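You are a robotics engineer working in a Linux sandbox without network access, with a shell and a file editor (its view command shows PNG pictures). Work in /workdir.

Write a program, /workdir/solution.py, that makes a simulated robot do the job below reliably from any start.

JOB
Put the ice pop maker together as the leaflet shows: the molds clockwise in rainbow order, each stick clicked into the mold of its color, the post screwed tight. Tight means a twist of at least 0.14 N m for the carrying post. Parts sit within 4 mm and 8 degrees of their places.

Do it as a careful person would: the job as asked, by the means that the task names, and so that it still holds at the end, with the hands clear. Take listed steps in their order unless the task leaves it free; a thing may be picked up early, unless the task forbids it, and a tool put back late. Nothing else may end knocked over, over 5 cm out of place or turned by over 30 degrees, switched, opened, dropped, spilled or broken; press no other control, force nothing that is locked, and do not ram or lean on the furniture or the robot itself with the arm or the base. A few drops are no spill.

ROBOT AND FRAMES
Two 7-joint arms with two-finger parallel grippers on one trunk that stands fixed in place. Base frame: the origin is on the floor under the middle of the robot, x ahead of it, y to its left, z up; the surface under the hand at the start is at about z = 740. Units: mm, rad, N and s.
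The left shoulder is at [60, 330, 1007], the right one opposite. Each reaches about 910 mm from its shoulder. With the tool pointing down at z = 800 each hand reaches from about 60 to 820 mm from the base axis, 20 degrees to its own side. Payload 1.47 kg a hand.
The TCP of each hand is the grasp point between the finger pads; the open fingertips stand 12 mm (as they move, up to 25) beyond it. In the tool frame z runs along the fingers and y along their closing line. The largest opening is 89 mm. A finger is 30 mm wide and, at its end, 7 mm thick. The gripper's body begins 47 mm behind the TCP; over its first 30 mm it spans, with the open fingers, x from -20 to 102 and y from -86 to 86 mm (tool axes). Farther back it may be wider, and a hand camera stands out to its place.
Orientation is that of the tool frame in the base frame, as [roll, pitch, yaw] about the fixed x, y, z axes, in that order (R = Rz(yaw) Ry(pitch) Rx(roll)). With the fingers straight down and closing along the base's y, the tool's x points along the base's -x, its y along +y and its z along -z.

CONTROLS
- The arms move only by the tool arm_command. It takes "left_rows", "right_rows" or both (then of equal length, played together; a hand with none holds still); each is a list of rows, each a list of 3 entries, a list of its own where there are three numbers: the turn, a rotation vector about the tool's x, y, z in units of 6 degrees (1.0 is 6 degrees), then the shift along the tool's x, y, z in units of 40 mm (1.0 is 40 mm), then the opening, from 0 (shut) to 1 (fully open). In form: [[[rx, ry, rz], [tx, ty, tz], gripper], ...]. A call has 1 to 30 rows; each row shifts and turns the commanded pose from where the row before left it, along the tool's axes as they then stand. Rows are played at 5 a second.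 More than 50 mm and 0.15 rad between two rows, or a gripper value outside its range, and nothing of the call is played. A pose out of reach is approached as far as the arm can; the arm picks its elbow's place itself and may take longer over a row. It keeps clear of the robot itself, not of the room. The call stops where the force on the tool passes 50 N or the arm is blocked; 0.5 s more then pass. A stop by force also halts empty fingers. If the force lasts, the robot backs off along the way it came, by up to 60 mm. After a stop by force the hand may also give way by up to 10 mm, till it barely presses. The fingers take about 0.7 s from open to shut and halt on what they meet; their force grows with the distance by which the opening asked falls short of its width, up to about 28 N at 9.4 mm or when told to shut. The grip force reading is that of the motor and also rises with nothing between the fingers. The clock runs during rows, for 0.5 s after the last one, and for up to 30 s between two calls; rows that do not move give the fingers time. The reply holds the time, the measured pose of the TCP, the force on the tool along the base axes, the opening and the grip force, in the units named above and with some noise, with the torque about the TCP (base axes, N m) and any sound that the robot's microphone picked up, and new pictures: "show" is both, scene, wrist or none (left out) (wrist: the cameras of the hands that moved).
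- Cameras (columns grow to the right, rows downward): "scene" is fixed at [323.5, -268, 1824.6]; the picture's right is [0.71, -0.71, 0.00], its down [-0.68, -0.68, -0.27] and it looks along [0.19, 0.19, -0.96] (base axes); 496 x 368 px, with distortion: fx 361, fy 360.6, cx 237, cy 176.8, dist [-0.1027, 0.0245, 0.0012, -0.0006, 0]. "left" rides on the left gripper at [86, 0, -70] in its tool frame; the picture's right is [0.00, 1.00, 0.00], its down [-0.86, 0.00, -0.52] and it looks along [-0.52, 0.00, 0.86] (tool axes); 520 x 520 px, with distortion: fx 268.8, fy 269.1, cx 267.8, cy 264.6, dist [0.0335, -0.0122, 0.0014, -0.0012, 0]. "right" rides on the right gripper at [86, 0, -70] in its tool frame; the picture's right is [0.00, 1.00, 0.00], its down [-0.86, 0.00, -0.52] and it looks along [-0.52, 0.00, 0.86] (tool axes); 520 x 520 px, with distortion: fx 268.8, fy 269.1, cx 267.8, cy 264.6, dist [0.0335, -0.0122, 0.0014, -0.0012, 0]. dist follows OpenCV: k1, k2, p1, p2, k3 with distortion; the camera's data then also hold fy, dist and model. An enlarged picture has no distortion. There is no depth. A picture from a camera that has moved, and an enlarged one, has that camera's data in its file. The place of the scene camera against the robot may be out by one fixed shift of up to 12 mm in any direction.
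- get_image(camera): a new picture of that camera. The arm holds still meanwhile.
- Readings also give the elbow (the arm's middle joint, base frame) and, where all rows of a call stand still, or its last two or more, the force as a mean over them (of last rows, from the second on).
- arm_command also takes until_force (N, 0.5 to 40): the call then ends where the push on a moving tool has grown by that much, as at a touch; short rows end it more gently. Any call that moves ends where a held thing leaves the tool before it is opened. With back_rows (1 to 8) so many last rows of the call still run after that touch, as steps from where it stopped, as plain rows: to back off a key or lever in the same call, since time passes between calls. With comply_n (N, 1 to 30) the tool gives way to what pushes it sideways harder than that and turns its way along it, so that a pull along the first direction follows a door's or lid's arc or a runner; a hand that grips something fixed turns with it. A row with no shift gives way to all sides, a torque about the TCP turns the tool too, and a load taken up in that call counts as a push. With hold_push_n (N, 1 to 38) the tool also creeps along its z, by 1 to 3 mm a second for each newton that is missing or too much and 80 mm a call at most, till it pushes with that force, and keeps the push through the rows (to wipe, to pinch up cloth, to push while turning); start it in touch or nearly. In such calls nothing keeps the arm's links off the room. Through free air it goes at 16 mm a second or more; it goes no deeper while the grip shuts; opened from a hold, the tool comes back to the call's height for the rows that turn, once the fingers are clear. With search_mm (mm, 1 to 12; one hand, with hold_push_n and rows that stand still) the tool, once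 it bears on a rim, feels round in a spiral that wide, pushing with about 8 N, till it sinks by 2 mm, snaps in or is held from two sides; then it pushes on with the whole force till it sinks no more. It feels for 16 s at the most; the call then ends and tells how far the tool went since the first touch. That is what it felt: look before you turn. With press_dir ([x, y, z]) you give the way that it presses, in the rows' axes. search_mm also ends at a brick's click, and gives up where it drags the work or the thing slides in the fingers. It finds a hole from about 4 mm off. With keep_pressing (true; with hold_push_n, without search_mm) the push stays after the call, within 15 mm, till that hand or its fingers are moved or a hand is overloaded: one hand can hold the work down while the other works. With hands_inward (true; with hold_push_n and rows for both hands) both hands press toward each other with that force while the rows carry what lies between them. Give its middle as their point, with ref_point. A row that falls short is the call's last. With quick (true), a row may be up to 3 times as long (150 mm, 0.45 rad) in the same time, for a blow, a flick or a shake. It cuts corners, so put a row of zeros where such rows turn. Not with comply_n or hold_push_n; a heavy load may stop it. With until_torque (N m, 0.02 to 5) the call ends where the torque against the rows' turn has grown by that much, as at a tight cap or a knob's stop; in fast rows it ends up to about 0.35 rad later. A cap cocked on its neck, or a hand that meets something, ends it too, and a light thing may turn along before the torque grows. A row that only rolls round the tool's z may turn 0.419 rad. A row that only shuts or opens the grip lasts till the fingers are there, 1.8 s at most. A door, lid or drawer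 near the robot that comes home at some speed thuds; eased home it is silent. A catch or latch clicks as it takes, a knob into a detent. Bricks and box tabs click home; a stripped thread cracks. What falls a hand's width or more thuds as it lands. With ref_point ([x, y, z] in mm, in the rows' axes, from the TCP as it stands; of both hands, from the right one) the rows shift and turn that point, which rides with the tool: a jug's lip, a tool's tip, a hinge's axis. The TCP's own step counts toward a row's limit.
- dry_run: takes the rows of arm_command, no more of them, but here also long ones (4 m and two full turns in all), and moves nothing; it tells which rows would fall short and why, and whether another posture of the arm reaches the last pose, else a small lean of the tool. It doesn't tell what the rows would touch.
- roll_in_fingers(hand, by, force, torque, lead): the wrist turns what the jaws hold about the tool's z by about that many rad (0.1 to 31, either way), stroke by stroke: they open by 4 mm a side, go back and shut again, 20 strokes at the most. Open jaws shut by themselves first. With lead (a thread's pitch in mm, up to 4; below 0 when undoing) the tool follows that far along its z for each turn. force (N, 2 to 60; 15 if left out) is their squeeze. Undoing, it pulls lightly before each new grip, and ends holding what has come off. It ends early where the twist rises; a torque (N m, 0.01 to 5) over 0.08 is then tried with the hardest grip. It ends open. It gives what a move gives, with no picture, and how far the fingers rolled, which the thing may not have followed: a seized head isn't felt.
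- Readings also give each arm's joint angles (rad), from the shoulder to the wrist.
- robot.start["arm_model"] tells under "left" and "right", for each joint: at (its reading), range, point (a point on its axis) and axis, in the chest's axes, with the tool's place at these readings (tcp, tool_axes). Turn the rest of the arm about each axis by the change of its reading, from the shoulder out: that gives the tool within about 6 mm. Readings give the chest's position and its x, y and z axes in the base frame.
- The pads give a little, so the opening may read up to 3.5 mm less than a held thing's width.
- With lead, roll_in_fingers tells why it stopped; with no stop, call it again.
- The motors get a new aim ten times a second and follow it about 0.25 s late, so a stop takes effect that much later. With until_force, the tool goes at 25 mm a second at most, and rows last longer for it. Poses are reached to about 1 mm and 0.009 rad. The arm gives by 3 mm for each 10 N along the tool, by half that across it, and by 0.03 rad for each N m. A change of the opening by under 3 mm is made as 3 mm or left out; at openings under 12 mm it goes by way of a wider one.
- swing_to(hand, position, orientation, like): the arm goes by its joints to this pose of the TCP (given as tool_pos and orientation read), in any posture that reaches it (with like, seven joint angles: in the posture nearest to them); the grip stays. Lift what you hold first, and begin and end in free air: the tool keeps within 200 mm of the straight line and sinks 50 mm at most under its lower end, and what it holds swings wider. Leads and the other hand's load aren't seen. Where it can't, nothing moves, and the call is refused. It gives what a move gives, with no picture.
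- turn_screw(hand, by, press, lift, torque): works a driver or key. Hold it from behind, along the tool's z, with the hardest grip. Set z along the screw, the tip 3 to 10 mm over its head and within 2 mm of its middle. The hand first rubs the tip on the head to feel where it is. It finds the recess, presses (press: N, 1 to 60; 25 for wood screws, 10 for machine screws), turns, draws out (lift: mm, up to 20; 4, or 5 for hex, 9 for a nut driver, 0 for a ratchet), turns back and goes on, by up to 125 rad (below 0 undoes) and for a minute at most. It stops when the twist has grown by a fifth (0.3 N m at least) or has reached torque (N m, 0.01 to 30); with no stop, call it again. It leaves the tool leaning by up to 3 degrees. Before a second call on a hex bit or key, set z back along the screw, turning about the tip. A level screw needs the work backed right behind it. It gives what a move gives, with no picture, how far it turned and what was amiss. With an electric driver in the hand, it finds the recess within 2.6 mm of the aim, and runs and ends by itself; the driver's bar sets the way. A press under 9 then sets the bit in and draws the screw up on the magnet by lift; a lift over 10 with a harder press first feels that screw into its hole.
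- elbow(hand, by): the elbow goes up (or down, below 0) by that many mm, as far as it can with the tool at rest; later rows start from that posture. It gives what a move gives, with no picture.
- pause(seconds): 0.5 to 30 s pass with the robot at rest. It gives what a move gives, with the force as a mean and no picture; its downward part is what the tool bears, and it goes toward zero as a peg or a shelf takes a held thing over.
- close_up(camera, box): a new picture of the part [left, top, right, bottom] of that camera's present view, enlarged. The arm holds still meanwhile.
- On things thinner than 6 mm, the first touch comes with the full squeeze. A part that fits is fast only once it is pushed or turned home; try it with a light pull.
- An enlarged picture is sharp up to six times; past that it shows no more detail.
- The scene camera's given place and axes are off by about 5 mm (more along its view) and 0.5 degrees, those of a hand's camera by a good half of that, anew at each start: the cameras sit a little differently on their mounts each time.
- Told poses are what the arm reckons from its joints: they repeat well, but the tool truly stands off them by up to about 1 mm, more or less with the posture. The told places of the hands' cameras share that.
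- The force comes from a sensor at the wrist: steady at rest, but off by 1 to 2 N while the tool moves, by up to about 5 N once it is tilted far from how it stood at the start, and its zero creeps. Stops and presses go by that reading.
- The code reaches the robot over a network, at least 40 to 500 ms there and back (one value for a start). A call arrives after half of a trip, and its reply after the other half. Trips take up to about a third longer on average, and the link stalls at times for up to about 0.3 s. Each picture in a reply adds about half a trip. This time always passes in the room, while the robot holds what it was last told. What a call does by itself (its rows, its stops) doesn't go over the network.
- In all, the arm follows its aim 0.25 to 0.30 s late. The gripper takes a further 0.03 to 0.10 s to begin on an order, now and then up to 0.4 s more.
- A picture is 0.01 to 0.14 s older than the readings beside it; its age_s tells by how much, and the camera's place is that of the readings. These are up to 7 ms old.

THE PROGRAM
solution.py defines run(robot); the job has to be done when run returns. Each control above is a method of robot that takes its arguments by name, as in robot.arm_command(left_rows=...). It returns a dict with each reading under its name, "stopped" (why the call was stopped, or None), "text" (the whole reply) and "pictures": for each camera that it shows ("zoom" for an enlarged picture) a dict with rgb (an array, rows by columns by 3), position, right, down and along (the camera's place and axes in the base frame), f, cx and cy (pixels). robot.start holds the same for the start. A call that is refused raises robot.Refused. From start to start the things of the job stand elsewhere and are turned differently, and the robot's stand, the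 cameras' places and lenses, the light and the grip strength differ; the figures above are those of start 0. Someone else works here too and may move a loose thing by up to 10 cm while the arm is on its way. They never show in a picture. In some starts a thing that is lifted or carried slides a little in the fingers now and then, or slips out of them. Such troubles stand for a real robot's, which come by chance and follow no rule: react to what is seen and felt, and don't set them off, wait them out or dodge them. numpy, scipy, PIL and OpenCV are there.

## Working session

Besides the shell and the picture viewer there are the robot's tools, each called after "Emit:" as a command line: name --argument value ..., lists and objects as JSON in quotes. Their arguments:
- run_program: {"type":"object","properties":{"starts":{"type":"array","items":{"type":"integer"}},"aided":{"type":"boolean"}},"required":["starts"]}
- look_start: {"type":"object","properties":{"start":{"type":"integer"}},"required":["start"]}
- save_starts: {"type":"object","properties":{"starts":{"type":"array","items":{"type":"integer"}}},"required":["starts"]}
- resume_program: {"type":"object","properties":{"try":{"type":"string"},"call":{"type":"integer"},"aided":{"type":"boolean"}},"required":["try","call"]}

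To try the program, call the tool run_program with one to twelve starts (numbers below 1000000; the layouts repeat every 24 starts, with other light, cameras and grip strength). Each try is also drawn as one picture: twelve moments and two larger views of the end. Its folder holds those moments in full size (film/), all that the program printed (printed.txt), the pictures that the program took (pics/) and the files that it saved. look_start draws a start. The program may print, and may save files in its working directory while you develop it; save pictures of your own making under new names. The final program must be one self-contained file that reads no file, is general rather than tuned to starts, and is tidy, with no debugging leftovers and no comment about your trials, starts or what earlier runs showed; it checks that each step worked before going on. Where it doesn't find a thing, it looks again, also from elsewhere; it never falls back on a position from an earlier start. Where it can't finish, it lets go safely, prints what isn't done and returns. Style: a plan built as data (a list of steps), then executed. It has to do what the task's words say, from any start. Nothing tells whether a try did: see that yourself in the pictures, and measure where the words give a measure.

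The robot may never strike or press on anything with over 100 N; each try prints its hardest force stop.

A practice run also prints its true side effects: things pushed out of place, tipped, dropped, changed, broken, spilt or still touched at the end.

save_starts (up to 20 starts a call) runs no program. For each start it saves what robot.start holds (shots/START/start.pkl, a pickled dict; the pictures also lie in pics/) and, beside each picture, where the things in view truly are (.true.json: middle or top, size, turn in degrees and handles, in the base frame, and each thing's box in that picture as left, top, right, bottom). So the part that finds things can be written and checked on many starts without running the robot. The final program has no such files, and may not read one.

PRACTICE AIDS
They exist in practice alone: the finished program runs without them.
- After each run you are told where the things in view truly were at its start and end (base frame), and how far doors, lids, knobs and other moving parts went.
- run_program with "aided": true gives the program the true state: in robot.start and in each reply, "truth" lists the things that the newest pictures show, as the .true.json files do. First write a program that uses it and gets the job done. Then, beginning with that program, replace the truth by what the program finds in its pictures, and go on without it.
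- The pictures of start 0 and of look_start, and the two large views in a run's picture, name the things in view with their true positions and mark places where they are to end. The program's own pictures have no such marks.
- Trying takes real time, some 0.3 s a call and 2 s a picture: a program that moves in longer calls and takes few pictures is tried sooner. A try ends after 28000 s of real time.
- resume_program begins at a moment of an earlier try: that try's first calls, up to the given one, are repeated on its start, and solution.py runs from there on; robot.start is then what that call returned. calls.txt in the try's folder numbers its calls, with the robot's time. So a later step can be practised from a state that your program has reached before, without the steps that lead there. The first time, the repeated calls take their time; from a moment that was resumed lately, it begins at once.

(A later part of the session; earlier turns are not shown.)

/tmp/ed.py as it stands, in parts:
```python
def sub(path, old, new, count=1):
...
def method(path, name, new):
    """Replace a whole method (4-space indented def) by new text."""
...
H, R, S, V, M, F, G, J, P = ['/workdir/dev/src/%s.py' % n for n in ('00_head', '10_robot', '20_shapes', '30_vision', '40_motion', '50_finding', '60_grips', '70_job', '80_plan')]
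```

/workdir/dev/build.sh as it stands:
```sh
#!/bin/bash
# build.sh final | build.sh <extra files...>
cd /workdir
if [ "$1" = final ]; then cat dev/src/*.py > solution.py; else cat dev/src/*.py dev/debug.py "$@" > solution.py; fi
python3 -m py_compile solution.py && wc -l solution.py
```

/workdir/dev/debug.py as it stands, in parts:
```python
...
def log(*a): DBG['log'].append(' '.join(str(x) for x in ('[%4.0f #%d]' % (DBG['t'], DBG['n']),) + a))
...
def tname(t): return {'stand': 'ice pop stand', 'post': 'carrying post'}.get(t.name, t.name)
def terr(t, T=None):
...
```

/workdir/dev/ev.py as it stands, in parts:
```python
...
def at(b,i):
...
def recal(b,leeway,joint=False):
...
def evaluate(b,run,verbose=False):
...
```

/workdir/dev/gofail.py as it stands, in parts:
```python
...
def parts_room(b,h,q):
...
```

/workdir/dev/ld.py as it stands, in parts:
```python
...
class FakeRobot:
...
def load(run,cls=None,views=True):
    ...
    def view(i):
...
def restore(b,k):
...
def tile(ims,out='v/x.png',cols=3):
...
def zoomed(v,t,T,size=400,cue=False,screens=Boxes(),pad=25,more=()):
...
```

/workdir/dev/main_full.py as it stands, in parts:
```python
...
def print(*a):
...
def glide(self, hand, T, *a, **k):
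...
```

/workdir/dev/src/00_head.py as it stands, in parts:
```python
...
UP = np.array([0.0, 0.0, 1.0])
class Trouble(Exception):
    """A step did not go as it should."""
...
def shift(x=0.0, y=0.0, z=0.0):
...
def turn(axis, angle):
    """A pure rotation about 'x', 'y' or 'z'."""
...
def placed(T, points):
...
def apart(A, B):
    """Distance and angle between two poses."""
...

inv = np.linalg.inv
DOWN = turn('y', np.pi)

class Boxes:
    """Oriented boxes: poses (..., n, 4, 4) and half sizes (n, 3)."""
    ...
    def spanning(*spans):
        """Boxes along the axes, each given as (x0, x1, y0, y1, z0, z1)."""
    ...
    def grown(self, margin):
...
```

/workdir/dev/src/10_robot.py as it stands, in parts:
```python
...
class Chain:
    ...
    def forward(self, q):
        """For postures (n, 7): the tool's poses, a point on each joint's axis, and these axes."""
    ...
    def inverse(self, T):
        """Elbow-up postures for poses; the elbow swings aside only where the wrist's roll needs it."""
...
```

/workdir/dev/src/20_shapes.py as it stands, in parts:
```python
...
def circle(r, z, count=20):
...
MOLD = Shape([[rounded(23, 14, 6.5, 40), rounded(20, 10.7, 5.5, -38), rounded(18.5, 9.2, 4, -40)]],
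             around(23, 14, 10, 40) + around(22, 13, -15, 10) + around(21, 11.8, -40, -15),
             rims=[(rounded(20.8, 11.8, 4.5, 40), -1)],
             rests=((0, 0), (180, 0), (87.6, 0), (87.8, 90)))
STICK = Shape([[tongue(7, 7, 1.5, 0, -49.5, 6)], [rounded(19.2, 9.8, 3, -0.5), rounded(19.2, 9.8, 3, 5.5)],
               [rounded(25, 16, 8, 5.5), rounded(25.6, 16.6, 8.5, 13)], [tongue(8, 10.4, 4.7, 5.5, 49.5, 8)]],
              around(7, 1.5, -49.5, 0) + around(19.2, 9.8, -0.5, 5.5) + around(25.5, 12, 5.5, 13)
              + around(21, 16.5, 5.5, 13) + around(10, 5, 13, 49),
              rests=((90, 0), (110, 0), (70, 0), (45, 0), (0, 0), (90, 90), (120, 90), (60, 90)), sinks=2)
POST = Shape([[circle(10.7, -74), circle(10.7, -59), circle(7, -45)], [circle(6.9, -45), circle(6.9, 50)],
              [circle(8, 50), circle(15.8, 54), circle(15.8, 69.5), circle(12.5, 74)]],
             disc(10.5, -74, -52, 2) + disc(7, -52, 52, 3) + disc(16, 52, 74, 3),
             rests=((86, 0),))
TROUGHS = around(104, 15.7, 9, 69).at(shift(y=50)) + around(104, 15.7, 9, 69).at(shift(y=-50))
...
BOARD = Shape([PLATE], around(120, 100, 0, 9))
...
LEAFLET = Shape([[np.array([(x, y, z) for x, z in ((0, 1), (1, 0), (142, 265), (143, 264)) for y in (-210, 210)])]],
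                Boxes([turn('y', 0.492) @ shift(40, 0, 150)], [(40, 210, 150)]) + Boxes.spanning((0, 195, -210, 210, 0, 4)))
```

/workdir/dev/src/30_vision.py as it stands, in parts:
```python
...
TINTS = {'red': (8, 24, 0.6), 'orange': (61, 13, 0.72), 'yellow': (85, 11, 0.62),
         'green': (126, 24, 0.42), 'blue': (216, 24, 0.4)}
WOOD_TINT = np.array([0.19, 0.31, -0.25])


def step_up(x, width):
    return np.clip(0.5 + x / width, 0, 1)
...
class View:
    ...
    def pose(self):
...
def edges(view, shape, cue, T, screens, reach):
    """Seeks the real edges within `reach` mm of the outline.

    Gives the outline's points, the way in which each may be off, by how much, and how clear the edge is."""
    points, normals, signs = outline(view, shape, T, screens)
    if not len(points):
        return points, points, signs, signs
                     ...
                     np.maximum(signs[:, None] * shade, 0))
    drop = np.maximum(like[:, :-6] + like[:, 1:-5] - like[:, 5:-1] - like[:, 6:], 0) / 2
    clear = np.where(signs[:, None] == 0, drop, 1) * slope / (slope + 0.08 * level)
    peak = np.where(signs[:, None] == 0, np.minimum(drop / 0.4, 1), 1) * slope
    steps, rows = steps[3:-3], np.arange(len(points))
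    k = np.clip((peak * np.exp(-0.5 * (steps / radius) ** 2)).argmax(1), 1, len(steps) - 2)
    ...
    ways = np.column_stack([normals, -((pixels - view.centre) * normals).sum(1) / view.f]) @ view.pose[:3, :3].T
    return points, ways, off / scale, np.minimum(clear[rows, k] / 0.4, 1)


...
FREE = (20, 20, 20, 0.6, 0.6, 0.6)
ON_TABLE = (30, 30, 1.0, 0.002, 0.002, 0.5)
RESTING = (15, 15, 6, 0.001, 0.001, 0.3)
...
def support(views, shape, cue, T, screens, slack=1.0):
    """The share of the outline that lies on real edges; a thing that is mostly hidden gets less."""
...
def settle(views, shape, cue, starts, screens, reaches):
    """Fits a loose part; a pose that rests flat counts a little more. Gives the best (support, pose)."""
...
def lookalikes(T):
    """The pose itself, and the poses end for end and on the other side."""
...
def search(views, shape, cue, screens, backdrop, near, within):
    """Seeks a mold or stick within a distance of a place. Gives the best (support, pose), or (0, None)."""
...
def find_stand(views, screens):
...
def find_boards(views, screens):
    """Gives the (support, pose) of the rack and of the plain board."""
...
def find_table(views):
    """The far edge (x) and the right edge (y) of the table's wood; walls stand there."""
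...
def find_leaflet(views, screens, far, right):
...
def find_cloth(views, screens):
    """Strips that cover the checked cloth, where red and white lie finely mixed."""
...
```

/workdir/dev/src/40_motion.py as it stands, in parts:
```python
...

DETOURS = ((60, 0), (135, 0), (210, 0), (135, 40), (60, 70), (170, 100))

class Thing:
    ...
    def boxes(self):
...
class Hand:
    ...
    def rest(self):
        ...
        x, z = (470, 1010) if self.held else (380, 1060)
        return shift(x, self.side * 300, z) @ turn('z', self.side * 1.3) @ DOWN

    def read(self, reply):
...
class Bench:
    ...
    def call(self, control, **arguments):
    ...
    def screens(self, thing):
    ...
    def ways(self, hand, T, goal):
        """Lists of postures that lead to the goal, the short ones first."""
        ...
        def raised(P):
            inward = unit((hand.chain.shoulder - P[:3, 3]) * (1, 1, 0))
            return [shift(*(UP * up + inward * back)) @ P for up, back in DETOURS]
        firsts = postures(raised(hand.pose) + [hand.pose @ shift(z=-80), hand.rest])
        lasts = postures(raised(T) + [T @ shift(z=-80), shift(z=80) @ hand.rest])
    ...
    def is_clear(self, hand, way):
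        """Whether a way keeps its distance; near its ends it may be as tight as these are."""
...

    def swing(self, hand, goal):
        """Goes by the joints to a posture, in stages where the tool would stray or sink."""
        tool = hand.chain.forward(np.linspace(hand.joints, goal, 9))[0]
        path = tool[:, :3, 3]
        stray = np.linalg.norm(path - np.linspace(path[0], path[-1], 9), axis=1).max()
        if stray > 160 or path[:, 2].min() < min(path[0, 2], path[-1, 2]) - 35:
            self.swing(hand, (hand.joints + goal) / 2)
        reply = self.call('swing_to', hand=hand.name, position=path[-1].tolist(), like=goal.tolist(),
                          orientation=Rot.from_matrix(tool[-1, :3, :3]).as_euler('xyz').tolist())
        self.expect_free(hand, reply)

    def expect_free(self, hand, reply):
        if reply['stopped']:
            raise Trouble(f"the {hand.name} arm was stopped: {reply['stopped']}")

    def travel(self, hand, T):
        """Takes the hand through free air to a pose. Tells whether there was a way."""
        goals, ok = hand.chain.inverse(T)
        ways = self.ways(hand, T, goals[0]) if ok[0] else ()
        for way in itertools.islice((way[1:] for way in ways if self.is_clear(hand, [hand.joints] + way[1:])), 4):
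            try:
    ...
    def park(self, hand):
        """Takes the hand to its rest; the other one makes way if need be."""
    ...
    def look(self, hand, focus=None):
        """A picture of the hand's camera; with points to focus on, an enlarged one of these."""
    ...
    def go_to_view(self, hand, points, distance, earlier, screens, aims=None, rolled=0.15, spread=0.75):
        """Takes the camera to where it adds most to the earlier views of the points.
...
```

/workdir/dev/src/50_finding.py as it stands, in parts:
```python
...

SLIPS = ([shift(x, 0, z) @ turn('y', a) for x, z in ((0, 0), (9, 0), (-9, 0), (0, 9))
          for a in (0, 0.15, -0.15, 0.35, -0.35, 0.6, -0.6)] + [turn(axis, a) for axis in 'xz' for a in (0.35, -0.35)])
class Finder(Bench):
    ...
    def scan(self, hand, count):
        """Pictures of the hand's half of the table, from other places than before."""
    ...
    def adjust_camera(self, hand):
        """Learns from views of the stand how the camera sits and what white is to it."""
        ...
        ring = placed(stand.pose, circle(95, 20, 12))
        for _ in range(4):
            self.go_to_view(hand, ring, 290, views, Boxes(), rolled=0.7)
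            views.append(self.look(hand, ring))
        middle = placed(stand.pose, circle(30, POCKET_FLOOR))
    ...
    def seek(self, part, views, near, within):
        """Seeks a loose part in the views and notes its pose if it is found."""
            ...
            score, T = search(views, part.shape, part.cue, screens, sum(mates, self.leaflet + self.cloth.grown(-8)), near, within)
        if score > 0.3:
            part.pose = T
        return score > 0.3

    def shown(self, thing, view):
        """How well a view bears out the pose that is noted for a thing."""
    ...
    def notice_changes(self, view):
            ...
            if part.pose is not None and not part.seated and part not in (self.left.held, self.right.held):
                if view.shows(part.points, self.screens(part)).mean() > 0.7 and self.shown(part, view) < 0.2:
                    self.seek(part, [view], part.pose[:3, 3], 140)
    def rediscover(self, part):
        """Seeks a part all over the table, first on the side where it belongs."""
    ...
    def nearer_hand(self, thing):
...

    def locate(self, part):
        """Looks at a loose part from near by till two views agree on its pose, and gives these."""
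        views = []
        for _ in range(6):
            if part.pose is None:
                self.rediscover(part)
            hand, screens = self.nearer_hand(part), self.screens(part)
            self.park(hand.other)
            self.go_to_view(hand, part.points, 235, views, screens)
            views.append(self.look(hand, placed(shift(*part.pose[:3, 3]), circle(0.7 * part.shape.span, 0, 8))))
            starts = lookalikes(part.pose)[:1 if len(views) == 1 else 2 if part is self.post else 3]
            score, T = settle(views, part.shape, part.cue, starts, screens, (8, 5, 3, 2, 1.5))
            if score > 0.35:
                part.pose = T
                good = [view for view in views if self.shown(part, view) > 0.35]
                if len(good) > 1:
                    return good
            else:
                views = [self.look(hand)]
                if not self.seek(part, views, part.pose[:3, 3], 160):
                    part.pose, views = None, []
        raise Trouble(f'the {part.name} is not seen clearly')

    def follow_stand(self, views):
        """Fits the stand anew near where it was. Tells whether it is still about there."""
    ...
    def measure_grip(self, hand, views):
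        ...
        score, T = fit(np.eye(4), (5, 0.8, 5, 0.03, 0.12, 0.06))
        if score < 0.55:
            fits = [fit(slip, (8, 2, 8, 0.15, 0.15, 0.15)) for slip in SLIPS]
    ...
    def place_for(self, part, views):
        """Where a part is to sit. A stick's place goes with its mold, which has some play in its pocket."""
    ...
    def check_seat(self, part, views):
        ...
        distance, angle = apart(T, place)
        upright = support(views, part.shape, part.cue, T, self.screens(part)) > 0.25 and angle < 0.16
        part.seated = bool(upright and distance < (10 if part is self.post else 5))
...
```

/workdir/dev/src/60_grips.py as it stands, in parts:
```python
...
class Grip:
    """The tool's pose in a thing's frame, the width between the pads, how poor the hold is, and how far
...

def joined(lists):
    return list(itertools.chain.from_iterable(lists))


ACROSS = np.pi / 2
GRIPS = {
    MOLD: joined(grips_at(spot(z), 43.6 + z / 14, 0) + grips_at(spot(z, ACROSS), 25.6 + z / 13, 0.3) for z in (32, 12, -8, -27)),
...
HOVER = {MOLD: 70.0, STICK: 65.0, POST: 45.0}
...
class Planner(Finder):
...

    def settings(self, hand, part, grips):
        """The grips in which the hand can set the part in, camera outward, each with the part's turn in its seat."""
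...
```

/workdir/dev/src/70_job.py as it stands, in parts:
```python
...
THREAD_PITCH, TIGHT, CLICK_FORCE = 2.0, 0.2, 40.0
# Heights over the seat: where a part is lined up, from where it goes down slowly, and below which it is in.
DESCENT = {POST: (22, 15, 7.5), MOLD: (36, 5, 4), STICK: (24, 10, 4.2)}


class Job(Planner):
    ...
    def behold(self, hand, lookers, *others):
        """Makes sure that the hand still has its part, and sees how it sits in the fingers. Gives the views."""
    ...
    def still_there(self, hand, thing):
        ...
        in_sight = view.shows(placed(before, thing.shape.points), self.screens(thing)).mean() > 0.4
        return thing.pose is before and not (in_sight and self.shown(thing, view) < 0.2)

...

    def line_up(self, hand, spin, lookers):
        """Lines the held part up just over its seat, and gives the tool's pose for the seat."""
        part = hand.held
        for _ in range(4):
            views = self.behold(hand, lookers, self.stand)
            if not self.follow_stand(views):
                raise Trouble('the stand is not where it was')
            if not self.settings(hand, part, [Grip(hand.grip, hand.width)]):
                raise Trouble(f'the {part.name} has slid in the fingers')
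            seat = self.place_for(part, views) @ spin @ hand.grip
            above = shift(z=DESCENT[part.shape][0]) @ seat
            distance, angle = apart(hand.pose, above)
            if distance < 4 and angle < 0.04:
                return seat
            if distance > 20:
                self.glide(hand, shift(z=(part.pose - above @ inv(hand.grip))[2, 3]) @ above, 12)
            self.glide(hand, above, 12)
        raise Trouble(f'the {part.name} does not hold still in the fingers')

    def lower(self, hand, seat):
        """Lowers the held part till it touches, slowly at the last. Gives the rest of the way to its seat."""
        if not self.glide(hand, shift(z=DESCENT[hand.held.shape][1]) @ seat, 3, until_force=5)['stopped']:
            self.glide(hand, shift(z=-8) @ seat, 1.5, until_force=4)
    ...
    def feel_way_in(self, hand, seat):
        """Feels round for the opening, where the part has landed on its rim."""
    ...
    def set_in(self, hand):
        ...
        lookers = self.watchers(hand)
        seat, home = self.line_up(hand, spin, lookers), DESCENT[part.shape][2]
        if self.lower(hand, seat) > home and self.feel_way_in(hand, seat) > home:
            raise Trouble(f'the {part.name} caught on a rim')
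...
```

```bash
cd /workdir && cat > dev/t6.py <<'E'
__name__='x'; exec(open('dev/ev.py').read()); PIN=1
import io,contextlib
for run in ('013_start5','013_start1','013_start3','013_start2'):
    b=load(run); recal(b,(30,30,0.001,1e-5,1e-5,0.5)); s=io.StringIO()
    with contextlib.redirect_stdout(s): r=np.array(evaluate(b,run,True))
    for l,x in zip(s.getvalue().split('\n'),r):
        if np.abs(x[1:3]).max()>2 or x[4]>2.5: print(l)
E
python3 dev/t6.py;  awk -F'[#\\]]' '$2>=255 && $2<=426' runs/013_start5/log.txt | grep -v -E "stopped|stand True" | cut -c1-150 | sed 's/  */ /g' | uniq -f3 -w12
```

```text
013_start5 78 green mold [ 0.4 -1.5 -0.2] [ 0.9 -0.6 -0. ] 3.5
013_start5 106 blue mold [-2.6 -4.6 -3.1] [-0.7 -0.9  0. ] 2.1
013_start5 114 blue mold [-4.3 -6.7 -4.2] [-0.6 -0.3  0. ] -4.4
013_start5 174 yellow stick [0.2 0.4 1.7] [-0.8 -0.1  0. ] 4.1
013_start5 216 blue mold [-1.8 -0.1  0.8] [-0.3 -1.1  0. ] 2.6
013_start1 26 post [-0.3  1.1  0.1] [-0.6 -1.7  0. ] 0.2
013_start1 96 blue mold [ 0.9 -2.7 -1.1] [-0.2  0.6  0. ] 1.9
013_start1 177 orange stick [ 0.3 -1.7  1.1] [-0.4  0.4 -0.1] 0.4
013_start3 24 post [ 0.7 -1.  -1. ] [0.6 1.3 0. ] -0.3
013_start3 89 blue mold [ 0.8 -1.8 -1.5] [ 1.2  0.5 -0. ] 1.3
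013_start3 159 yellow stick [ 1.2  1.9 -2.2] [ 0.7 -0.8  0. ] -0.1
013_start3 178 yellow stick [1.4 0.9 0.8] [ 1. -0. -0.] 3.0
013_start2 103 blue mold [ 0.8 -2.9 -1. ] [ 0.3 -0.2 -0. ] 3.5
[ 555 #258] seat green mold True [82, 83] 0.84 [0.4 0.6 1.3] [-0.6 -0.6 0.4] err [ 0.6 -0.4 -0.8] tilt 0/0
[ 564 #264] located blue mold err [ 0.5 -0.2 0.8] tilt 88/88 ['84:0.69', '85:0.54']
[ 564 #264] pick blue mold left w42 play7 cost2.7 z-28 lean100 tilt 12
[ 576 #271] pass left w46 play6 cost1.6 z34 lean0 [ 440. -129.8 867.2]
[ 586 #277] grip left [88, 89] gap 42.0 score 0.70 moved [-0.2 -0.4 -0. ] [ 0.4 -0.4 0.1] err [-0.2 -0.3 0.6] tilt 51/51
[ 597 #285] grip right [90, 91] gap 45.6 score 0.68 moved [ 0.4 -1.5 0.2] [-1.1 -0.4 -0.3] err [ 0. -2.1 -1.2] tilt 50/51
[ 600 #286] TROUBLE put the blue mold in its pocket: the blue mold cannot be brought over its seat
[ 627 #302] slid left post w32 play7 cost0.0 z60 lean0 [-0.3 -3.8 -0. ] [0.3 0.3 0.1]
[ 630 #303] TROUBLE put the blue mold in its pocket: the blue mold cannot be brought over its seat
[ 630 #303] PUT DOWN blue mold
[ 630 #304] REFUSED swing_to it found no way there; nothing moved
[ 659 #315] located blue mold err [-0.5 -0.4 -0.7] tilt 88/88 ['96:0.85', '97:0.61']
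[ 665 #318] pick blue mold right w43 play7 cost1.6 z-8 lean90 tilt 2
[ 680 #326] pass right w46 play6 cost1.6 z34 lean0 [ 440. -138.1 860.3]
[ 689 #331] grip right [101, 102] gap 43.3 score 0.67 moved [ 0.1 -0.9 0.9] [-0.5 -0.2 0.1] err [0. 0. 0.9] tilt 46/46
[ 701 #339] grip left [103, 104] gap 45.6 score 0.63 moved [ 0.4 1.4 -0.2] [ 0.6 -0.1 0.2] err [ 0. 0.8 -0.1] tilt 45/46
[ 726 #355] lowered 20.6 [ 0.2 -0.4 0.3]
[ 743 #356] FELT 19.9 [ 1.4 -1.9 5.2] [-2.6 0. 0.5] [-0.7 -0.2 -1.7] time: 742.8
[ 743 #356] TROUBLE put the blue mold in its pocket: the blue mold caught on a rim
[ 768 #367] grip left [114, 115] gap 45.6 score 0.48 moved [-0.6 1.8 3. ] [-1.1 0.5 -0.1] err [-4.3 -7.2 -3.5] tilt 1/5
[ 780 #375] lowered 20.0 [ 0.1 -0.6 0.3]
[ 797 #376] FELT 19.3 [-1.2 -0.3 8.5] [-3.7 0.5 0.4] [-0.5 0.1 -0.4] time: 797.0
[ 797 #376] TROUBLE put the blue mold in its pocket: the blue mold caught on a rim
[ 808 #379] PUT DOWN blue mold
[ 831 #393] located blue mold err [1.7 0.8 6.5] tilt 87/88 ['123:0.67', '124:0.70']
[ 832 #395] pick blue mold left w46 play7 cost6.4 z33 lean85 tilt 32
[ 857 #404] TROUBLE put the blue mold in its pocket: the left hand missed the blue mold
[ 872 #414] located blue mold err [ 1.2 1.5 12.2] tilt 87/88 ['131:0.72', '132:0.39']
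[ 873 #416] pick blue mold left w43 play7 cost3.1 z-8 lean90 tilt 30
[ 895 #425] TROUBLE put the blue mold in its pocket: the left hand missed the blue mold
```

```bash
cd /workdir && cat > dev/t6.py <<'E'
__name__='x'; exec(open('dev/ev.py').read()); PIN=1
b=load('013_start5'); p=b.by['blue mold']; ims=[];cs=[]
for i,k in((106,108),(107,108),(131,133),(132,133)):
    v=b.view(i); at(b,i); T=p.pose if i<120 else b.d['views'][k]['things'][p.name]
    ims.append(zoomed(v,p,T,360,screens=b.screens(p))); cs.append(zoomed(v,p,T,360,True,screens=b.screens(p)))
tile(ims+cs,cols=4)
E
python3 dev/t6.py
```

```text
(no output)
```

View /workdir/v/x.png

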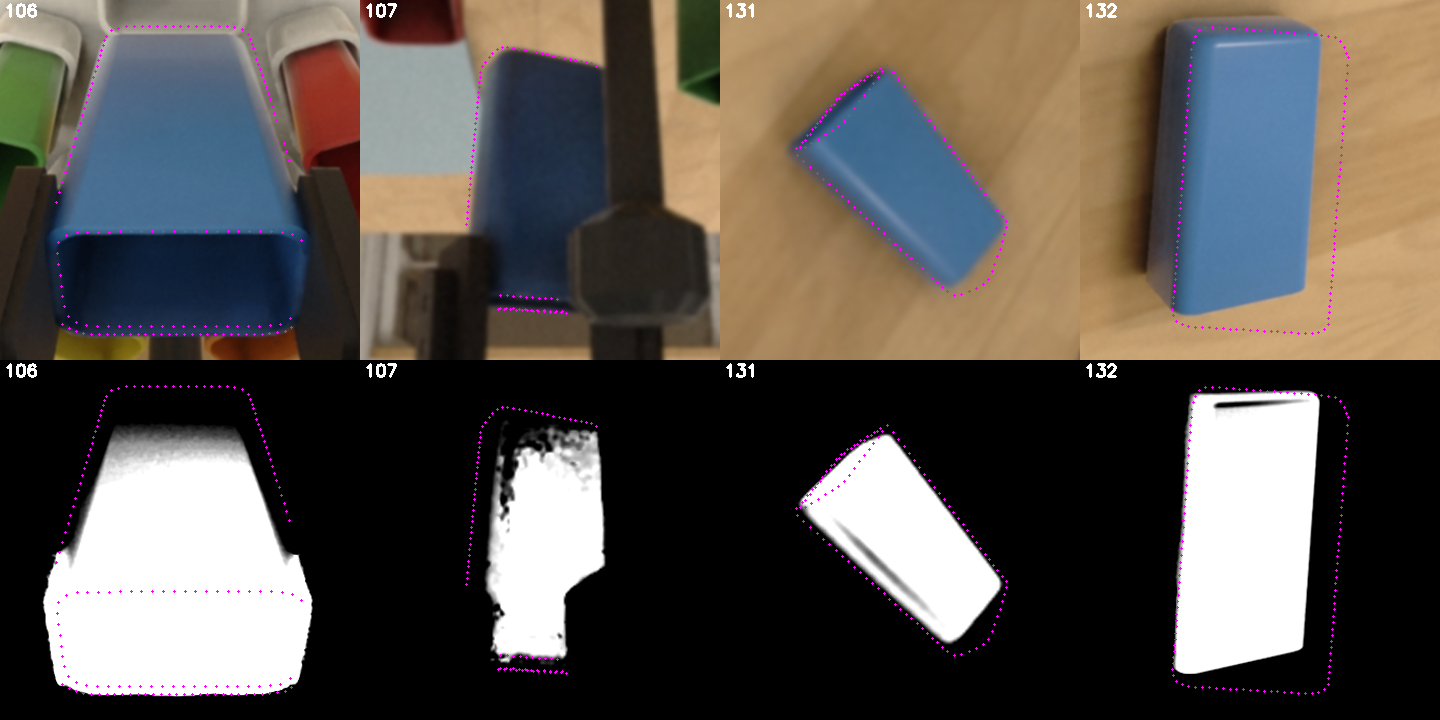

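```bash
cd /workdir && cat > /tmp/e2.py <<'E'
exec(open('/workdir/dev/ed.py').read())
sub(V, """    drop = np.maximum(like[:, :-6] + like[:, 1:-5] - like[:, 5:-1] - like[:, 6:], 0) / 2
    clear = np.where(signs[:, None] == 0, drop, 1) * slope / (slope + 0.08 * level)
    peak = np.where(signs[:, None] == 0, np.minimum(drop / 0.4, 1), 1) * slope
""", """    inner, outer = (like[:, :-6] + like[:, 1:-5]) / 2, (like[:, 5:-1] + like[:, 6:]) / 2
    glossy = GLOSS * (cue in TINTS) * (1 - np.maximum(inner, outer))
    fitting = np.where(signs[:, None] == 0, np.clip((inner - outer) / 0.4, glossy, 1), 1)
    peak, clear = fitting * slope, fitting * slope ** 2 / (slope ** 2 + (SHARP * level) ** 2)
""")
sub(V, "np.minimum(clear[rows, k] / 0.4, 1)", "clear[rows, k]")
sub(V, "WOOD_TINT = np.array([0.19, 0.31, -0.25])\n", """WOOD_TINT = np.array([0.19, 0.31, -0.25])
GLOSS = 0.3  # the worth of an edge without the part's colour, which a glossy side loses when seen at a slant
SHARP = 0.05  # the change of colour, as a share of the brightness, from which on an edge is clear
""")
sub(V, "ON_TABLE = (30, 30, 1.0, 0.002, 0.002, 0.5)", "ON_TABLE = (30, 30, 0.001, 1e-5, 1e-5, 0.5)")
E
python3 /tmp/e2.py; cat > dev/ev2.py <<'E'
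__name__='x'; exec(open('dev/ev.py').read()); PIN=1
from multiprocessing import Pool
def locates(b,run):
    rows=[]
    for l in open(f'runs/{run}/log.txt'):
        m=re.search(r'located (post|\w+ \w+) err.*\[(\'.*)\]',l)
        if not m: continue
        ids=[int(x) for x in re.findall(r"'(\d+):",m[2])]; p=b.by[m[1]]; at(b,ids[0]); V=[]
        if p.pose is None: continue
        for i in ids:
            V.append(b.view(i)); sc,T=settle(V,p.shape,p.cue,lookalikes(p.pose)[:1 if len(V)==1 else 2 if p is b.post else 3],b.screens(p),(8,5,3,2,1.5))
            if T is not None: p.pose=T
        b.truth={k:t for v in V for k,t in v.info['truth'].items()}
        if tname(p) in b.truth: rows.append((run,ids[0],p.name,terr(b,p),sc,[round(b.shown(p,v),2) for v in V]))
    return rows
def job(a):
    global GLOSS,SHARP
    run,GLOSS,SHARP,what=a; b=load(run); recal(b,ON_TABLE)
    return evaluate(b,run) if 'h' in what else [], locates(b,run) if 'l' in what else []
runs=[os.path.basename(d) for d in sorted(glob.glob(f'runs/{sys.argv[1]}*'))]
for g,s in eval(sys.argv[3]):
    with Pool(2) as P: R=P.map(job,[(r,g,s,sys.argv[2]) for r in runs])
    print('GLOSS',g,'SHARP',s)
    if 'h' in sys.argv[2]:
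        A=np.array(sum((r[0] for r in R),[]))
        for k in(0,1): r=A[A[:,0]==k]; print('  stick' if k else '  other',len(r),'rms',np.sqrt((r[:,1:]**2).mean(0)).round(2).tolist(),'max',np.abs(r[:,1:]).max(0))
    if 'l' in sys.argv[2]:
        L=sum((r[1] for r in R),[]); e=np.array([np.linalg.norm(x[3]) for x in L]); sc=np.array([x[4] for x in L])
        print('  locate',len(L),'median %.2f'%np.median(e),'score pct',np.percentile(sc[e<3],[0,5,25,50]).round(2).tolist())
        for x in L:
            if np.linalg.norm(x[3])>3: print('    ',*x[:4],'%.2f'%x[4],np.array(x[5]).tolist())
E
export OMP_NUM_THREADS=1 OPENBLAS_NUM_THREADS=1; time python3 dev/ev2.py 013 hl "[(0,0.05),(0.3,0.05),(0.3,0.09),(0.55,0.07)]"
```

```text
Traceback (most recent call last):
  File "/workdir/dev/ev2.py", line 22, in <module>
    with Pool(2) as P: R=P.map(job,[(r,g,s,sys.argv[2]) for r in runs])
                         ~~~~~^^^^^^^^^^^^^^^^^^^^^^^^^^^^^^^^^^^^^^^^^
_pickle.PicklingError: Can't pickle <function job at 0x7f0a9fa3e840>: import of module 'x' failed

real	0m2.588s
user	0m2.298s
sys	0m0.249s
```

```bash
cd /workdir && sed -i "1s/.*/__name__='x'; exec(open('dev\/ev.py').read()); PIN=1; __name__='__main__'/" dev/ev2.py; export OMP_NUM_THREADS=1 OPENBLAS_NUM_THREADS=1; time python3 dev/ev2.py 013 hl "[(0,0.05),(0.3,0.05),(0.3,0.09),(0.55,0.07)]" 2>&1 | tail -50
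```

```text
     013_start5 200 blue mold [  0.9 -14.9   2.2] 0.25 [0.18, 0.27]
GLOSS 0.3 SHARP 0.05
  other 44 rms [0.64, 0.92, 0.88, 0.83] max [1.5 2.8 2.  3. ]
  stick 33 rms [0.6, 0.79, 1.06, 1.32] max [1.9 2.6 2.1 4.1]
  locate 81 median 0.98 score pct [0.43, 0.68, 0.77, 0.81]
     013_start0 25 post [-59.6 -98.4   2. ] 0.00 [0.02, 0.03]
     013_start0 95 blue mold [-73.8 -58.2  -1. ] 0.00 [0.14, 0.03]
     013_start1 87 blue mold [-17.7   9.2  51.6] 0.26 [0.25, 0.28]
     013_start2 154 yellow stick [26.8 38.9 -0.9] 0.14 [0.16, 0.12]
     013_start23 178 blue stick [-0.  15.4  0.1] 0.21 [0.2, 0.25]
     013_start3 95 red stick [-0.1  0.3 -3.2] 0.92 [0.88, 0.89]
     013_start3 148 yellow stick [2.3 2.9 5.6] 0.24 [0.42, 0.12]
     013_start3 168 yellow stick [36.7 34.7 -1.7] 0.09 [0.14, 0.09]
     013_start5 123 blue mold [-25.2 -23.8  86.4] 0.13 [0.06, 0.22]
     013_start5 131 blue mold [-28.  -19.9  81.6] 0.20 [0.05, 0.26]
     013_start5 200 blue mold [ 2.3 -3.3 11.2] 0.47 [0.63, 0.48]
     013_start5 206 blue mold [-2.1 -9.3 37.6] 0.35 [0.07, 0.64]
GLOSS 0.3 SHARP 0.09
  other 44 rms [0.64, 0.92, 0.88, 0.77] max [1.5 2.9 2.  2.8]
  stick 33 rms [0.6, 0.79, 1.05, 1.3] max [2.  2.6 2.2 4. ]
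  locate 81 median 0.98 score pct [0.6, 0.65, 0.73, 0.77]
     013_start0 25 post [-59.6 -98.4   2. ] 0.00 [0.02, 0.03]
     013_start0 28 post [-0.7 -1.5  3. ] 0.42 [0.51, 0.39]
     013_start0 95 blue mold [-73.8 -58.2  -1. ] 0.00 [0.11, 0.01]
     013_start1 87 blue mold [-17.3   9.4  51.8] 0.24 [0.22, 0.27]
     013_start2 154 yellow stick [26.9 38.7  0.2] 0.12 [0.15, 0.09]
     013_start23 178 blue stick [ 0.5 15.8 -1. ] 0.19 [0.18, 0.23]
     013_start3 95 red stick [-0.1  0.4 -3.1] 0.90 [0.86, 0.86]
     013_start3 148 yellow stick [2.3 2.  0.5] 0.31 [0.58, 0.17]
     013_start3 168 yellow stick [34.2 39.1 -4.8] 0.00 [0.16, 0.01]
     013_start5 123 blue mold [-20.8 -28.4  84.2] 0.12 [0.06, 0.21]
     013_start5 131 blue mold [-27.9 -19.8  81.5] 0.17 [0.04, 0.22]
     013_start5 200 blue mold [ 2.3 -3.4 11.5] 0.44 [0.61, 0.43]
     013_start5 206 blue mold [ -5.1 -15.8  64.2] 0.31 [0.04, 0.54]
GLOSS 0.55 SHARP 0.07
  other 44 rms [0.58, 0.94, 0.89, 0.61] max [1.3 2.9 2.  2. ]
  stick 33 rms [0.53, 0.77, 0.98, 1.22] max [1.1 2.6 2.  4. ]
  locate 81 median 0.99 score pct [0.43, 0.66, 0.78, 0.81]
     013_start0 25 post [-59.6 -98.4   2. ] 0.00 [0.02, 0.03]
     013_start0 95 blue mold [-73.8 -58.2  -1. ] 0.00 [0.15, 0.02]
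     013_start1 87 blue mold [-13.8  -1.9  52.1] 0.24 [0.11, 0.37]
     013_start2 154 yellow stick [27.4 39.3  0.5] 0.14 [0.17, 0.13]
     013_start23 178 blue stick [ 0.8 16.4 -3.6] 0.21 [0.2, 0.26]
     013_start3 95 red stick [-0.1  0.4 -3.1] 0.91 [0.88, 0.88]
     013_start3 148 yellow stick [ 2.3  3.6 20. ] 0.16 [0.12, 0.2]
     013_start3 168 yellow stick [34.8 40.7 -4.6] 0.00 [0.18, 0.02]
     013_start5 123 blue mold [-18.7 -25.6  92.2] 0.15 [0.09, 0.15]
     013_start5 131 blue mold [-28.  -19.9  81.6] 0.20 [0.08, 0.26]
     013_start5 200 blue mold [ 0.5 -5.7 12.1] 0.35 [0.43, 0.32]
     013_start5 206 blue mold [ -5.  -15.5  63.3] 0.32 [0.08, 0.55]
real	2m46.170s
user	4m48.446s
sys	0m13.164s
```

```bash
cd /workdir && sed -i 's/^GLOSS = 0.3 /GLOSS = 0.45 /; s/^SHARP = 0.05 /SHARP = 0.06 /' dev/src/30_vision.py && cat > dev/seatfail.py <<'E'
src_=open('dev/gofail.py').read(); exec(src_[:src_.index('for d in')])
for d in sorted(glob.glob(f'runs/{sys.argv[1]}*')):
    b=load(os.path.basename(d))
    for k,e in enumerate(b.d['events']):
        if 'brought over' in e['why']:
            restore(b,k); h=[h for h in b.hands if h.held in b.parts][0]; p=h.held
            L=[l for l in open(d+'/log.txt') if 'REFUSED' in l and 0<=e['call']-int(l.split('#')[1].split(']')[0])<8]
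            S=b.settings(h,p,[Grip(h.grip,h.width)])
            print(d[-7:],e['call'],h.name,p.name,'from',h.pose[:3,3],parts_room(b,h,h.joints),'settings',len(S),'refused',len(L),'lean %.0f'%np.degrees(np.arccos(-h.grip[2,2])))
            for g,spin in S[:2]:
                T=shift(z=HOVER[p.shape])@b.stand.pose@p.seat@turn('z',spin)@h.grip; q,ok=h.chain.inverse(T); W=b.ways(h,T,q[0])
                print('    to',T[:3,3],ok,h.joints,q[0],parts_room(b,h,q),'ways',len(W),'clear',sum(b.is_clear(h,w) for w in W), [bool(h.chain.inverse(shift(z=z)@T)[1][0]) for z in (30,60,100,135)])
E
python3 dev/seatfail.py 013
```

```text
_start0 550 right yellow stick from [584.   93.9 940.2] {} settings 1 refused 4 lean 0
    to [451.4 -45.7 929.4] [ True] [0.3 1.  0.1 1.3 1.4 1.6 0.7] [ 0.6  0.1  0.   2.1  0.   1.  -2.7] {'t:yellow mold': 10} ways 97 clear 60 [True, True, True, True]
_start2 163 left orange mold from [480.9  21.5 898.7] {} settings 1 refused 0 lean 5
    to [ 507.  -147.9  901.3] [ True] [ 0.6  0.3  0.   1.9 -0.1  1.1 -0.5] [ 0.8  0.8  0.   1.  -0.   1.4 -0.1] {'t:red mold': 15} ways 67 clear 0 [True, True, False, False]
_start2 167 left orange mold from [ 469.6  299.8 1009.9] {} settings 1 refused 0 lean 5
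    to [ 507.4 -147.7  901.3] [ True] [ 0.1 -0.2 -0.1  2.1 -0.   1.2 -1.8] [ 0.8  0.8  0.   1.  -0.   1.4 -0.1] {'t:red mold': 15} ways 67 clear 0 [True, True, False, False]
_start2 494 left yellow stick from [504.4 156.4 896.9] {} settings 1 refused 0 lean 1
    to [ 439.5 -153.5  927.9] [ True] [0.  0.1 0.1 2.3 0.9 0.9 1.1] [ 0.9  0.5  0.   1.4  0.   1.2 -1.2] {'t:yellow mold': 10, 'l:arm': -12} ways 87 clear 0 [True, True, True, True]
_start2 498 left yellow stick from [ 470.2  300.  1009.7] {} settings 1 refused 0 lean 1
    to [ 439.  -153.5  927.9] [ True] [ 0.  -0.2  0.   2.1  0.   1.2 -1.8] [ 0.9  0.5  0.   1.4  0.   1.2 -1.2] {'t:yellow mold': 10, 'l:arm': -12} ways 87 clear 0 [True, True, True, True]
_start3 474 right yellow stick from [ 439.2  -38.5 1148.8] {} settings 1 refused 4 lean 1
    to [483.6 -46.5 927.4] [ True] [ 0.1 -0.2  0.   2.4  1.6  1.4 -0.8] [0.6 0.2 0.  2.  0.  1.  2.5] {'t:yellow mold': 10} ways 97 clear 97 [True, True, True, True]
_start5 286 right blue mold from [ 438.5 -166.9  896.8] {} settings 1 refused 0 lean 1
    to [556.8 100.6 904.7] [ True] [-0.1 -0.   0.1  2.5  1.1  1.1  0.8] [ 0.7  0.7  0.   1.1 -0.   1.3 -0.5] {'t:red mold': 15, 't:green mold': 15} ways 77 clear 0 [True, True, True, False]
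_start5 303 right blue mold from [ 470. -300. 1010.] {} settings 1 refused 0 lean 1
    to [551.5 100.6 905.1] [ True] [ 0.1 -0.2  0.   2.1  0.   1.2 -1.8] [ 0.7  0.7  0.   1.2 -0.   1.2 -0.4] {'t:red mold': 15, 't:green mold': 15} ways 77 clear 0 [True, True, True, False]
```

```bash
cd /workdir && cat > /tmp/e3.py <<'E'
exec(open('/workdir/dev/ed.py').read())
sub(M, "DETOURS = ((60, 0), (135, 0), (210, 0), (135, 40), (60, 70), (170, 100))", """# Waypoints beside a pose: how far up, how far back toward the shoulder, and how far the tool leans away from it.
DETOURS = ((60, 0, 0), (135, 0, 0), (210, 0, 0), (135, 40, 0), (60, 70, 0), (170, 100, 0), (135, 0, 0.5), (200, 0, 0.7))""")
sub(M, "            return [shift(*(UP * up + inward * back)) @ P for up, back in DETOURS]\n",
"""            return [pose(Rot.from_rotvec(lean * np.cross(UP, inward)).as_matrix() @ P[:3, :3], P[:3, 3] + UP * up + inward * back)
                    for up, back, lean in DETOURS]
""")
sub(M, "return shift(x, self.side * 300, z) @ turn('z', self.side * 1.3) @ DOWN", "return shift(x, self.side * 330, z) @ turn('z', np.pi) @ DOWN")
method(M, 'swing', '''
    def swing(self, hand, goal):
        """Goes by the joints to a posture, in stages where the tool would stray or sink, or one swing is refused."""
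        tool = hand.chain.forward(np.linspace(hand.joints, goal, 9))[0]
        path, middle = tool[:, :3, 3], (hand.joints + goal) / 2
        stray = np.linalg.norm(path - np.linspace(path[0], path[-1], 9), axis=1).max()
        if stray < 160 and path[:, 2].min() > min(path[0, 2], path[-1, 2]) - 35:
            try:
                reply = self.call('swing_to', hand=hand.name, position=path[-1].tolist(), like=goal.tolist(),
                                  orientation=Rot.from_matrix(tool[-1, :3, :3]).as_euler('xyz').tolist())
            except self.robot.Refused:
                if np.abs(goal - hand.joints).max() < 0.8:
                    raise
            else:
                if reply['stopped']:
                    raise Trouble(f"the {hand.name} arm was stopped: {reply['stopped']}")
                return
        self.swing(hand, middle)
        self.swing(hand, goal)
''')
method(M, 'expect_free', '')
sub(F, """        for _ in range(4):
            self.go_to_view(hand, ring, 290, views, Boxes(), rolled=0.7)
""", """        for distance in (310, 310, 310, 200, 200, 200):
            self.go_to_view(hand, ring, distance, views[3 * (distance < 300):], Boxes(), rolled=0.7)
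""")
method(F, 'survey', '''
    def find_furniture(self, views):
        """Notes the walls, the boards, the leaflet and the cloth. Gives the boards' poses and the poorest support."""
        far, right = find_table(views)
        (rack_score, rack), (board_score, board) = find_boards(views, Boxes())
        leaflet_score, leaflet = find_leaflet(views, self.stand.boxes.grown(6), far, right)
        self.plates, self.troughs = BOARD.boxes.at(rack) + BOARD.boxes.at(board), TROUGHS.at(rack)
        self.leaflet = LEAFLET.boxes.at(leaflet)
        self.cloth = find_cloth(views, self.leaflet)
        return rack, board, min(rack_score, board_score, leaflet_score), far, right

    def survey(self):
        """Finds the stand, the furniture and the loose parts."""
        views = joined(self.scan(hand, 4) for hand in self.hands)
        _, self.stand.pose = find_stand(views, Boxes())
        for hand in self.hands[::-1]:
            self.adjust_camera(hand)
        rack, board, score, far, right = self.find_furniture(views)
        if score < 0.35:
            views += joined(self.scan(hand, 3) for hand in self.hands)
            rack, board, score, far, right = self.find_furniture(views)
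        self.walls = Boxes.spanning((far, far + 100, -900, 900, 0, 2000), (-500, 1300, right - 100, right, 0, 2000))
        for part in self.parts:
            self.seek(part, views, (rack if part in self.sticks else board)[:3, 3], 300)
''')
sub(G, '''def joined(lists):
    return list(itertools.chain.from_iterable(lists))


''', '')
sub(H, "inv = np.linalg.inv\n", '''def joined(lists):
    return list(itertools.chain.from_iterable(lists))


inv = np.linalg.inv
''')
sub(F, """        if score > 0.3:
            part.pose = T
        return score > 0.3
""", """        if score > FAIR:
            part.pose = T
        return score > FAIR
""")
sub(F, "SLIPS = (", "POOR, FAIR, GOOD = 0.27, 0.36, 0.6  # grades of a fit's support\nSLIPS = (")
sub(F, "self.shown(part, view) < 0.2:", "self.shown(part, view) < POOR:")
sub(J, "self.shown(thing, view) < 0.2)", "self.shown(thing, view) < POOR)")
sub(F, "if score < 0.55:", "if score < GOOD:")
sub(F, """        if score > 0.3:
            part.pose, hand.grip = T, inv(T) @ hand.pose
        return score > 0.3
""", """        if score > FAIR:
            part.pose, hand.grip = T, inv(T) @ hand.pose
        return score > FAIR
""")
sub(F, "self.screens(part)) > 0.25 and angle", "self.screens(part)) > POOR and angle")
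method(F, 'locate', '''
    def locate(self, part):
        """Looks at a loose part from near by till two views agree well on its pose, or three fairly."""
        views, rivals = [], []
        for _ in range(7):
            if part.pose is None:
                self.rediscover(part)
            hand, screens = self.nearer_hand(part), self.screens(part)
            self.park(hand.other)
            self.go_to_view(hand, part.points, 235, views, screens)
            views.append(self.look(hand, placed(shift(*part.pose[:3, 3]), circle(0.7 * part.shape.span, 0, 8))))
            starts = lookalikes(part.pose)[:1 if len(views) == 1 else 2 if part is self.post else 3]
            score, T = settle(views, part.shape, part.cue, starts + rivals, screens, (8, 5, 3, 2, 1.5))
            rivals = [T] if score > FAIR else []
            if rivals:
                part.pose = T
            views = [view for view in views if rivals and self.shown(part, view) > FAIR]
            if len(views) >= (2 if score > GOOD else 3):
                return views
            if score < GOOD and not self.seek(part, [self.look(hand)], part.pose[:3, 3], 160) and not rivals:
                part.pose = None
        raise Trouble(f'the {part.name} is not seen clearly')
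''')
sub(J, """# Heights over the seat: where a part is lined up, from where it goes down slowly, and below which it is in.
DESCENT = {POST: (22, 15, 7.5), MOLD: (36, 5, 4), STICK: (24, 10, 4.2)}
""", """# Heights over the seat: from where a part goes down slowly, and below which it is past the rim.
DESCENT = {POST: (15, 8), MOLD: (5, 4), STICK: (11, 4.8)}
""")
method(J, 'line_up', '''
    def line_up(self, hand, spin, lookers):
        """Lines the held part up over its seat, and gives the tool's pose for the seat."""
        part = hand.held
        for _ in range(4):
            views = self.behold(hand, lookers, self.stand)
            if not self.follow_stand(views):
                raise Trouble('the stand is not where it was')
            if not self.settings(hand, part, [Grip(hand.grip, hand.width)]):
                raise Trouble(f'the {part.name} has slid in the fingers')
            seat = self.place_for(part, views) @ spin @ hand.grip
            above = shift(z=HOVER[part.shape]) @ seat
            distance, angle = apart(hand.pose, above)
            self.glide(hand, above, 8)
            if distance < 6 and angle < 0.08:
                return seat
        raise Trouble(f'the {part.name} does not hold still in the fingers')
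''')
sub(J, "DESCENT[hand.held.shape][1]", "DESCENT[hand.held.shape][0]")
sub(J, "DESCENT[part.shape][2]", "DESCENT[part.shape][1]")
sub(J, "self.feel_way_in(hand, seat) > home:", "self.feel_way_in(hand, seat) > home + 0.7:")
E
python3 /tmp/e3.py && dev/build.sh dev/main_full.py && python3 dev/seatfail.py 013 | grep " to " | cut -c1-40,95-
cat > dev/ev3.py <<'E'
__name__='x'; exec(open('dev/ev.py').read()); __name__='__main__'
from multiprocessing import Pool
def job(run):
    b=load(run); n=int(sys.argv[2]); 
    V=[b.view(i) for i in range(8)]; b.truth={k:t for v in V for k,t in v.info['truth'].items()}
    for p in b.parts: p.pose=None
    s0,b.stand.pose=find_stand(V,Boxes())
    far,right=find_table(V); (s1,rack),(s2,board)=find_boards(V,Boxes()); s3,_=find_leaflet(V,b.stand.boxes.grown(6),far,right)
    out='%s %.2f %.2f %.2f %.2f |'%(run,s0,s1,s2,s3)
    for p in b.parts:
        ok=b.seek(p,V,(rack if p in b.sticks else board)[:3,3],300)
        if not ok: out+=' MISS(%s)'%p.name; continue
        e=np.linalg.norm(terr(b,p)) if tname(p) in b.truth else -1
        out+=' %.2f'%support(V,p.shape,p.cue,p.pose,b.screens(p))+('(%s %.0f)'%(p.name,e) if e>5 else '')
    return out
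with Pool(2) as P:
    for o in P.map(job,[os.path.basename(d) for d in sorted(glob.glob(f'runs/{sys.argv[1]}*'))]): print(o)
E
export OMP_NUM_THREADS=1 OPENBLAS_NUM_THREADS=1; time python3 dev/ev3.py 013 8
```

```text
1920 solution.py
    to [451.4 -45.7 929.4] [ True] [0.3   -2.7] {'t:yellow mold': 10} ways 141 clear 74 [True, True, True, True]
    to [ 507.  -147.9  901.3] [ True] [   -0.   1.4 -0.1] {'t:red mold': 15} ways 105 clear 17 [True, True, False, False]
    to [ 507.4 -147.7  901.3] [ True] [   -0.   1.4 -0.1] {'t:red mold': 15} ways 105 clear 22 [True, True, False, False]
    to [ 439.5 -153.5  927.9] [ True] [0 1.2 -1.2] {'t:yellow mold': 10, 'l:arm': -12} ways 129 clear 0 [True, True, True, True]
    to [ 439.  -153.5  927.9] [ True] [ 4  0.   1.2 -1.2] {'t:yellow mold': 10, 'l:arm': -12} ways 129 clear 0 [True, True, True, True]
    to [483.6 -46.5 927.4] [ True] [ 0.1.  2.5] {'t:yellow mold': 10} ways 117 clear 107 [True, True, True, True]
    to [556.8 100.6 904.7] [ True] [-0.10.   1.3 -0.5] {'t:red mold': 15, 't:green mold': 15} ways 117 clear 18 [True, True, True, False]
    to [551.5 100.6 905.1] [ True] [ 0.10.   1.2 -0.4] {'t:red mold': 15, 't:green mold': 15} ways 117 clear 24 [True, True, True, False]
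013_start0 0.70 0.70 0.47 0.53 | 0.68 0.66 0.64 0.61 0.64 0.67 0.75 0.65 0.62 0.73 0.69
013_start1 0.70 0.75 0.46 0.59 | 0.54 0.69 0.64 0.69 0.65 0.62 0.76 0.62 0.74 0.70 0.70
013_start2 0.66 0.76 0.61 0.57 | 0.54 0.68 0.72 0.69 0.71 0.60 0.77 0.70 0.75 0.70 0.76
013_start23 0.65 0.61 0.55 0.33 | 0.70 0.63 0.61 0.61 0.64 0.66 0.68 0.68 0.67 0.73 0.70
013_start3 0.70 0.57 0.45 0.60 | 0.61 0.73 0.68 0.75 0.74 0.74 0.75 0.68 0.69 0.72 0.76
013_start5 0.57 0.65 0.53 0.45 | 0.57 0.63 0.63 0.65 0.72 0.56 0.71 0.69 0.74 0.72 0.73
real	2m26.795s
user	4m31.274s
sys	0m10.936s
```

```bash
cd /workdir && sed -i 's/        if score < 0.35:\n            views/X/' dev/src/50_finding.py && python3 - <<'E'
exec(open('/workdir/dev/ed.py').read())
sub(F, "        if score < 0.35:\n            views +=", "        if score < POOR:\n            views +=")
E
dev/build.sh dev/main_full.py
```

```text
1920 solution.py
```

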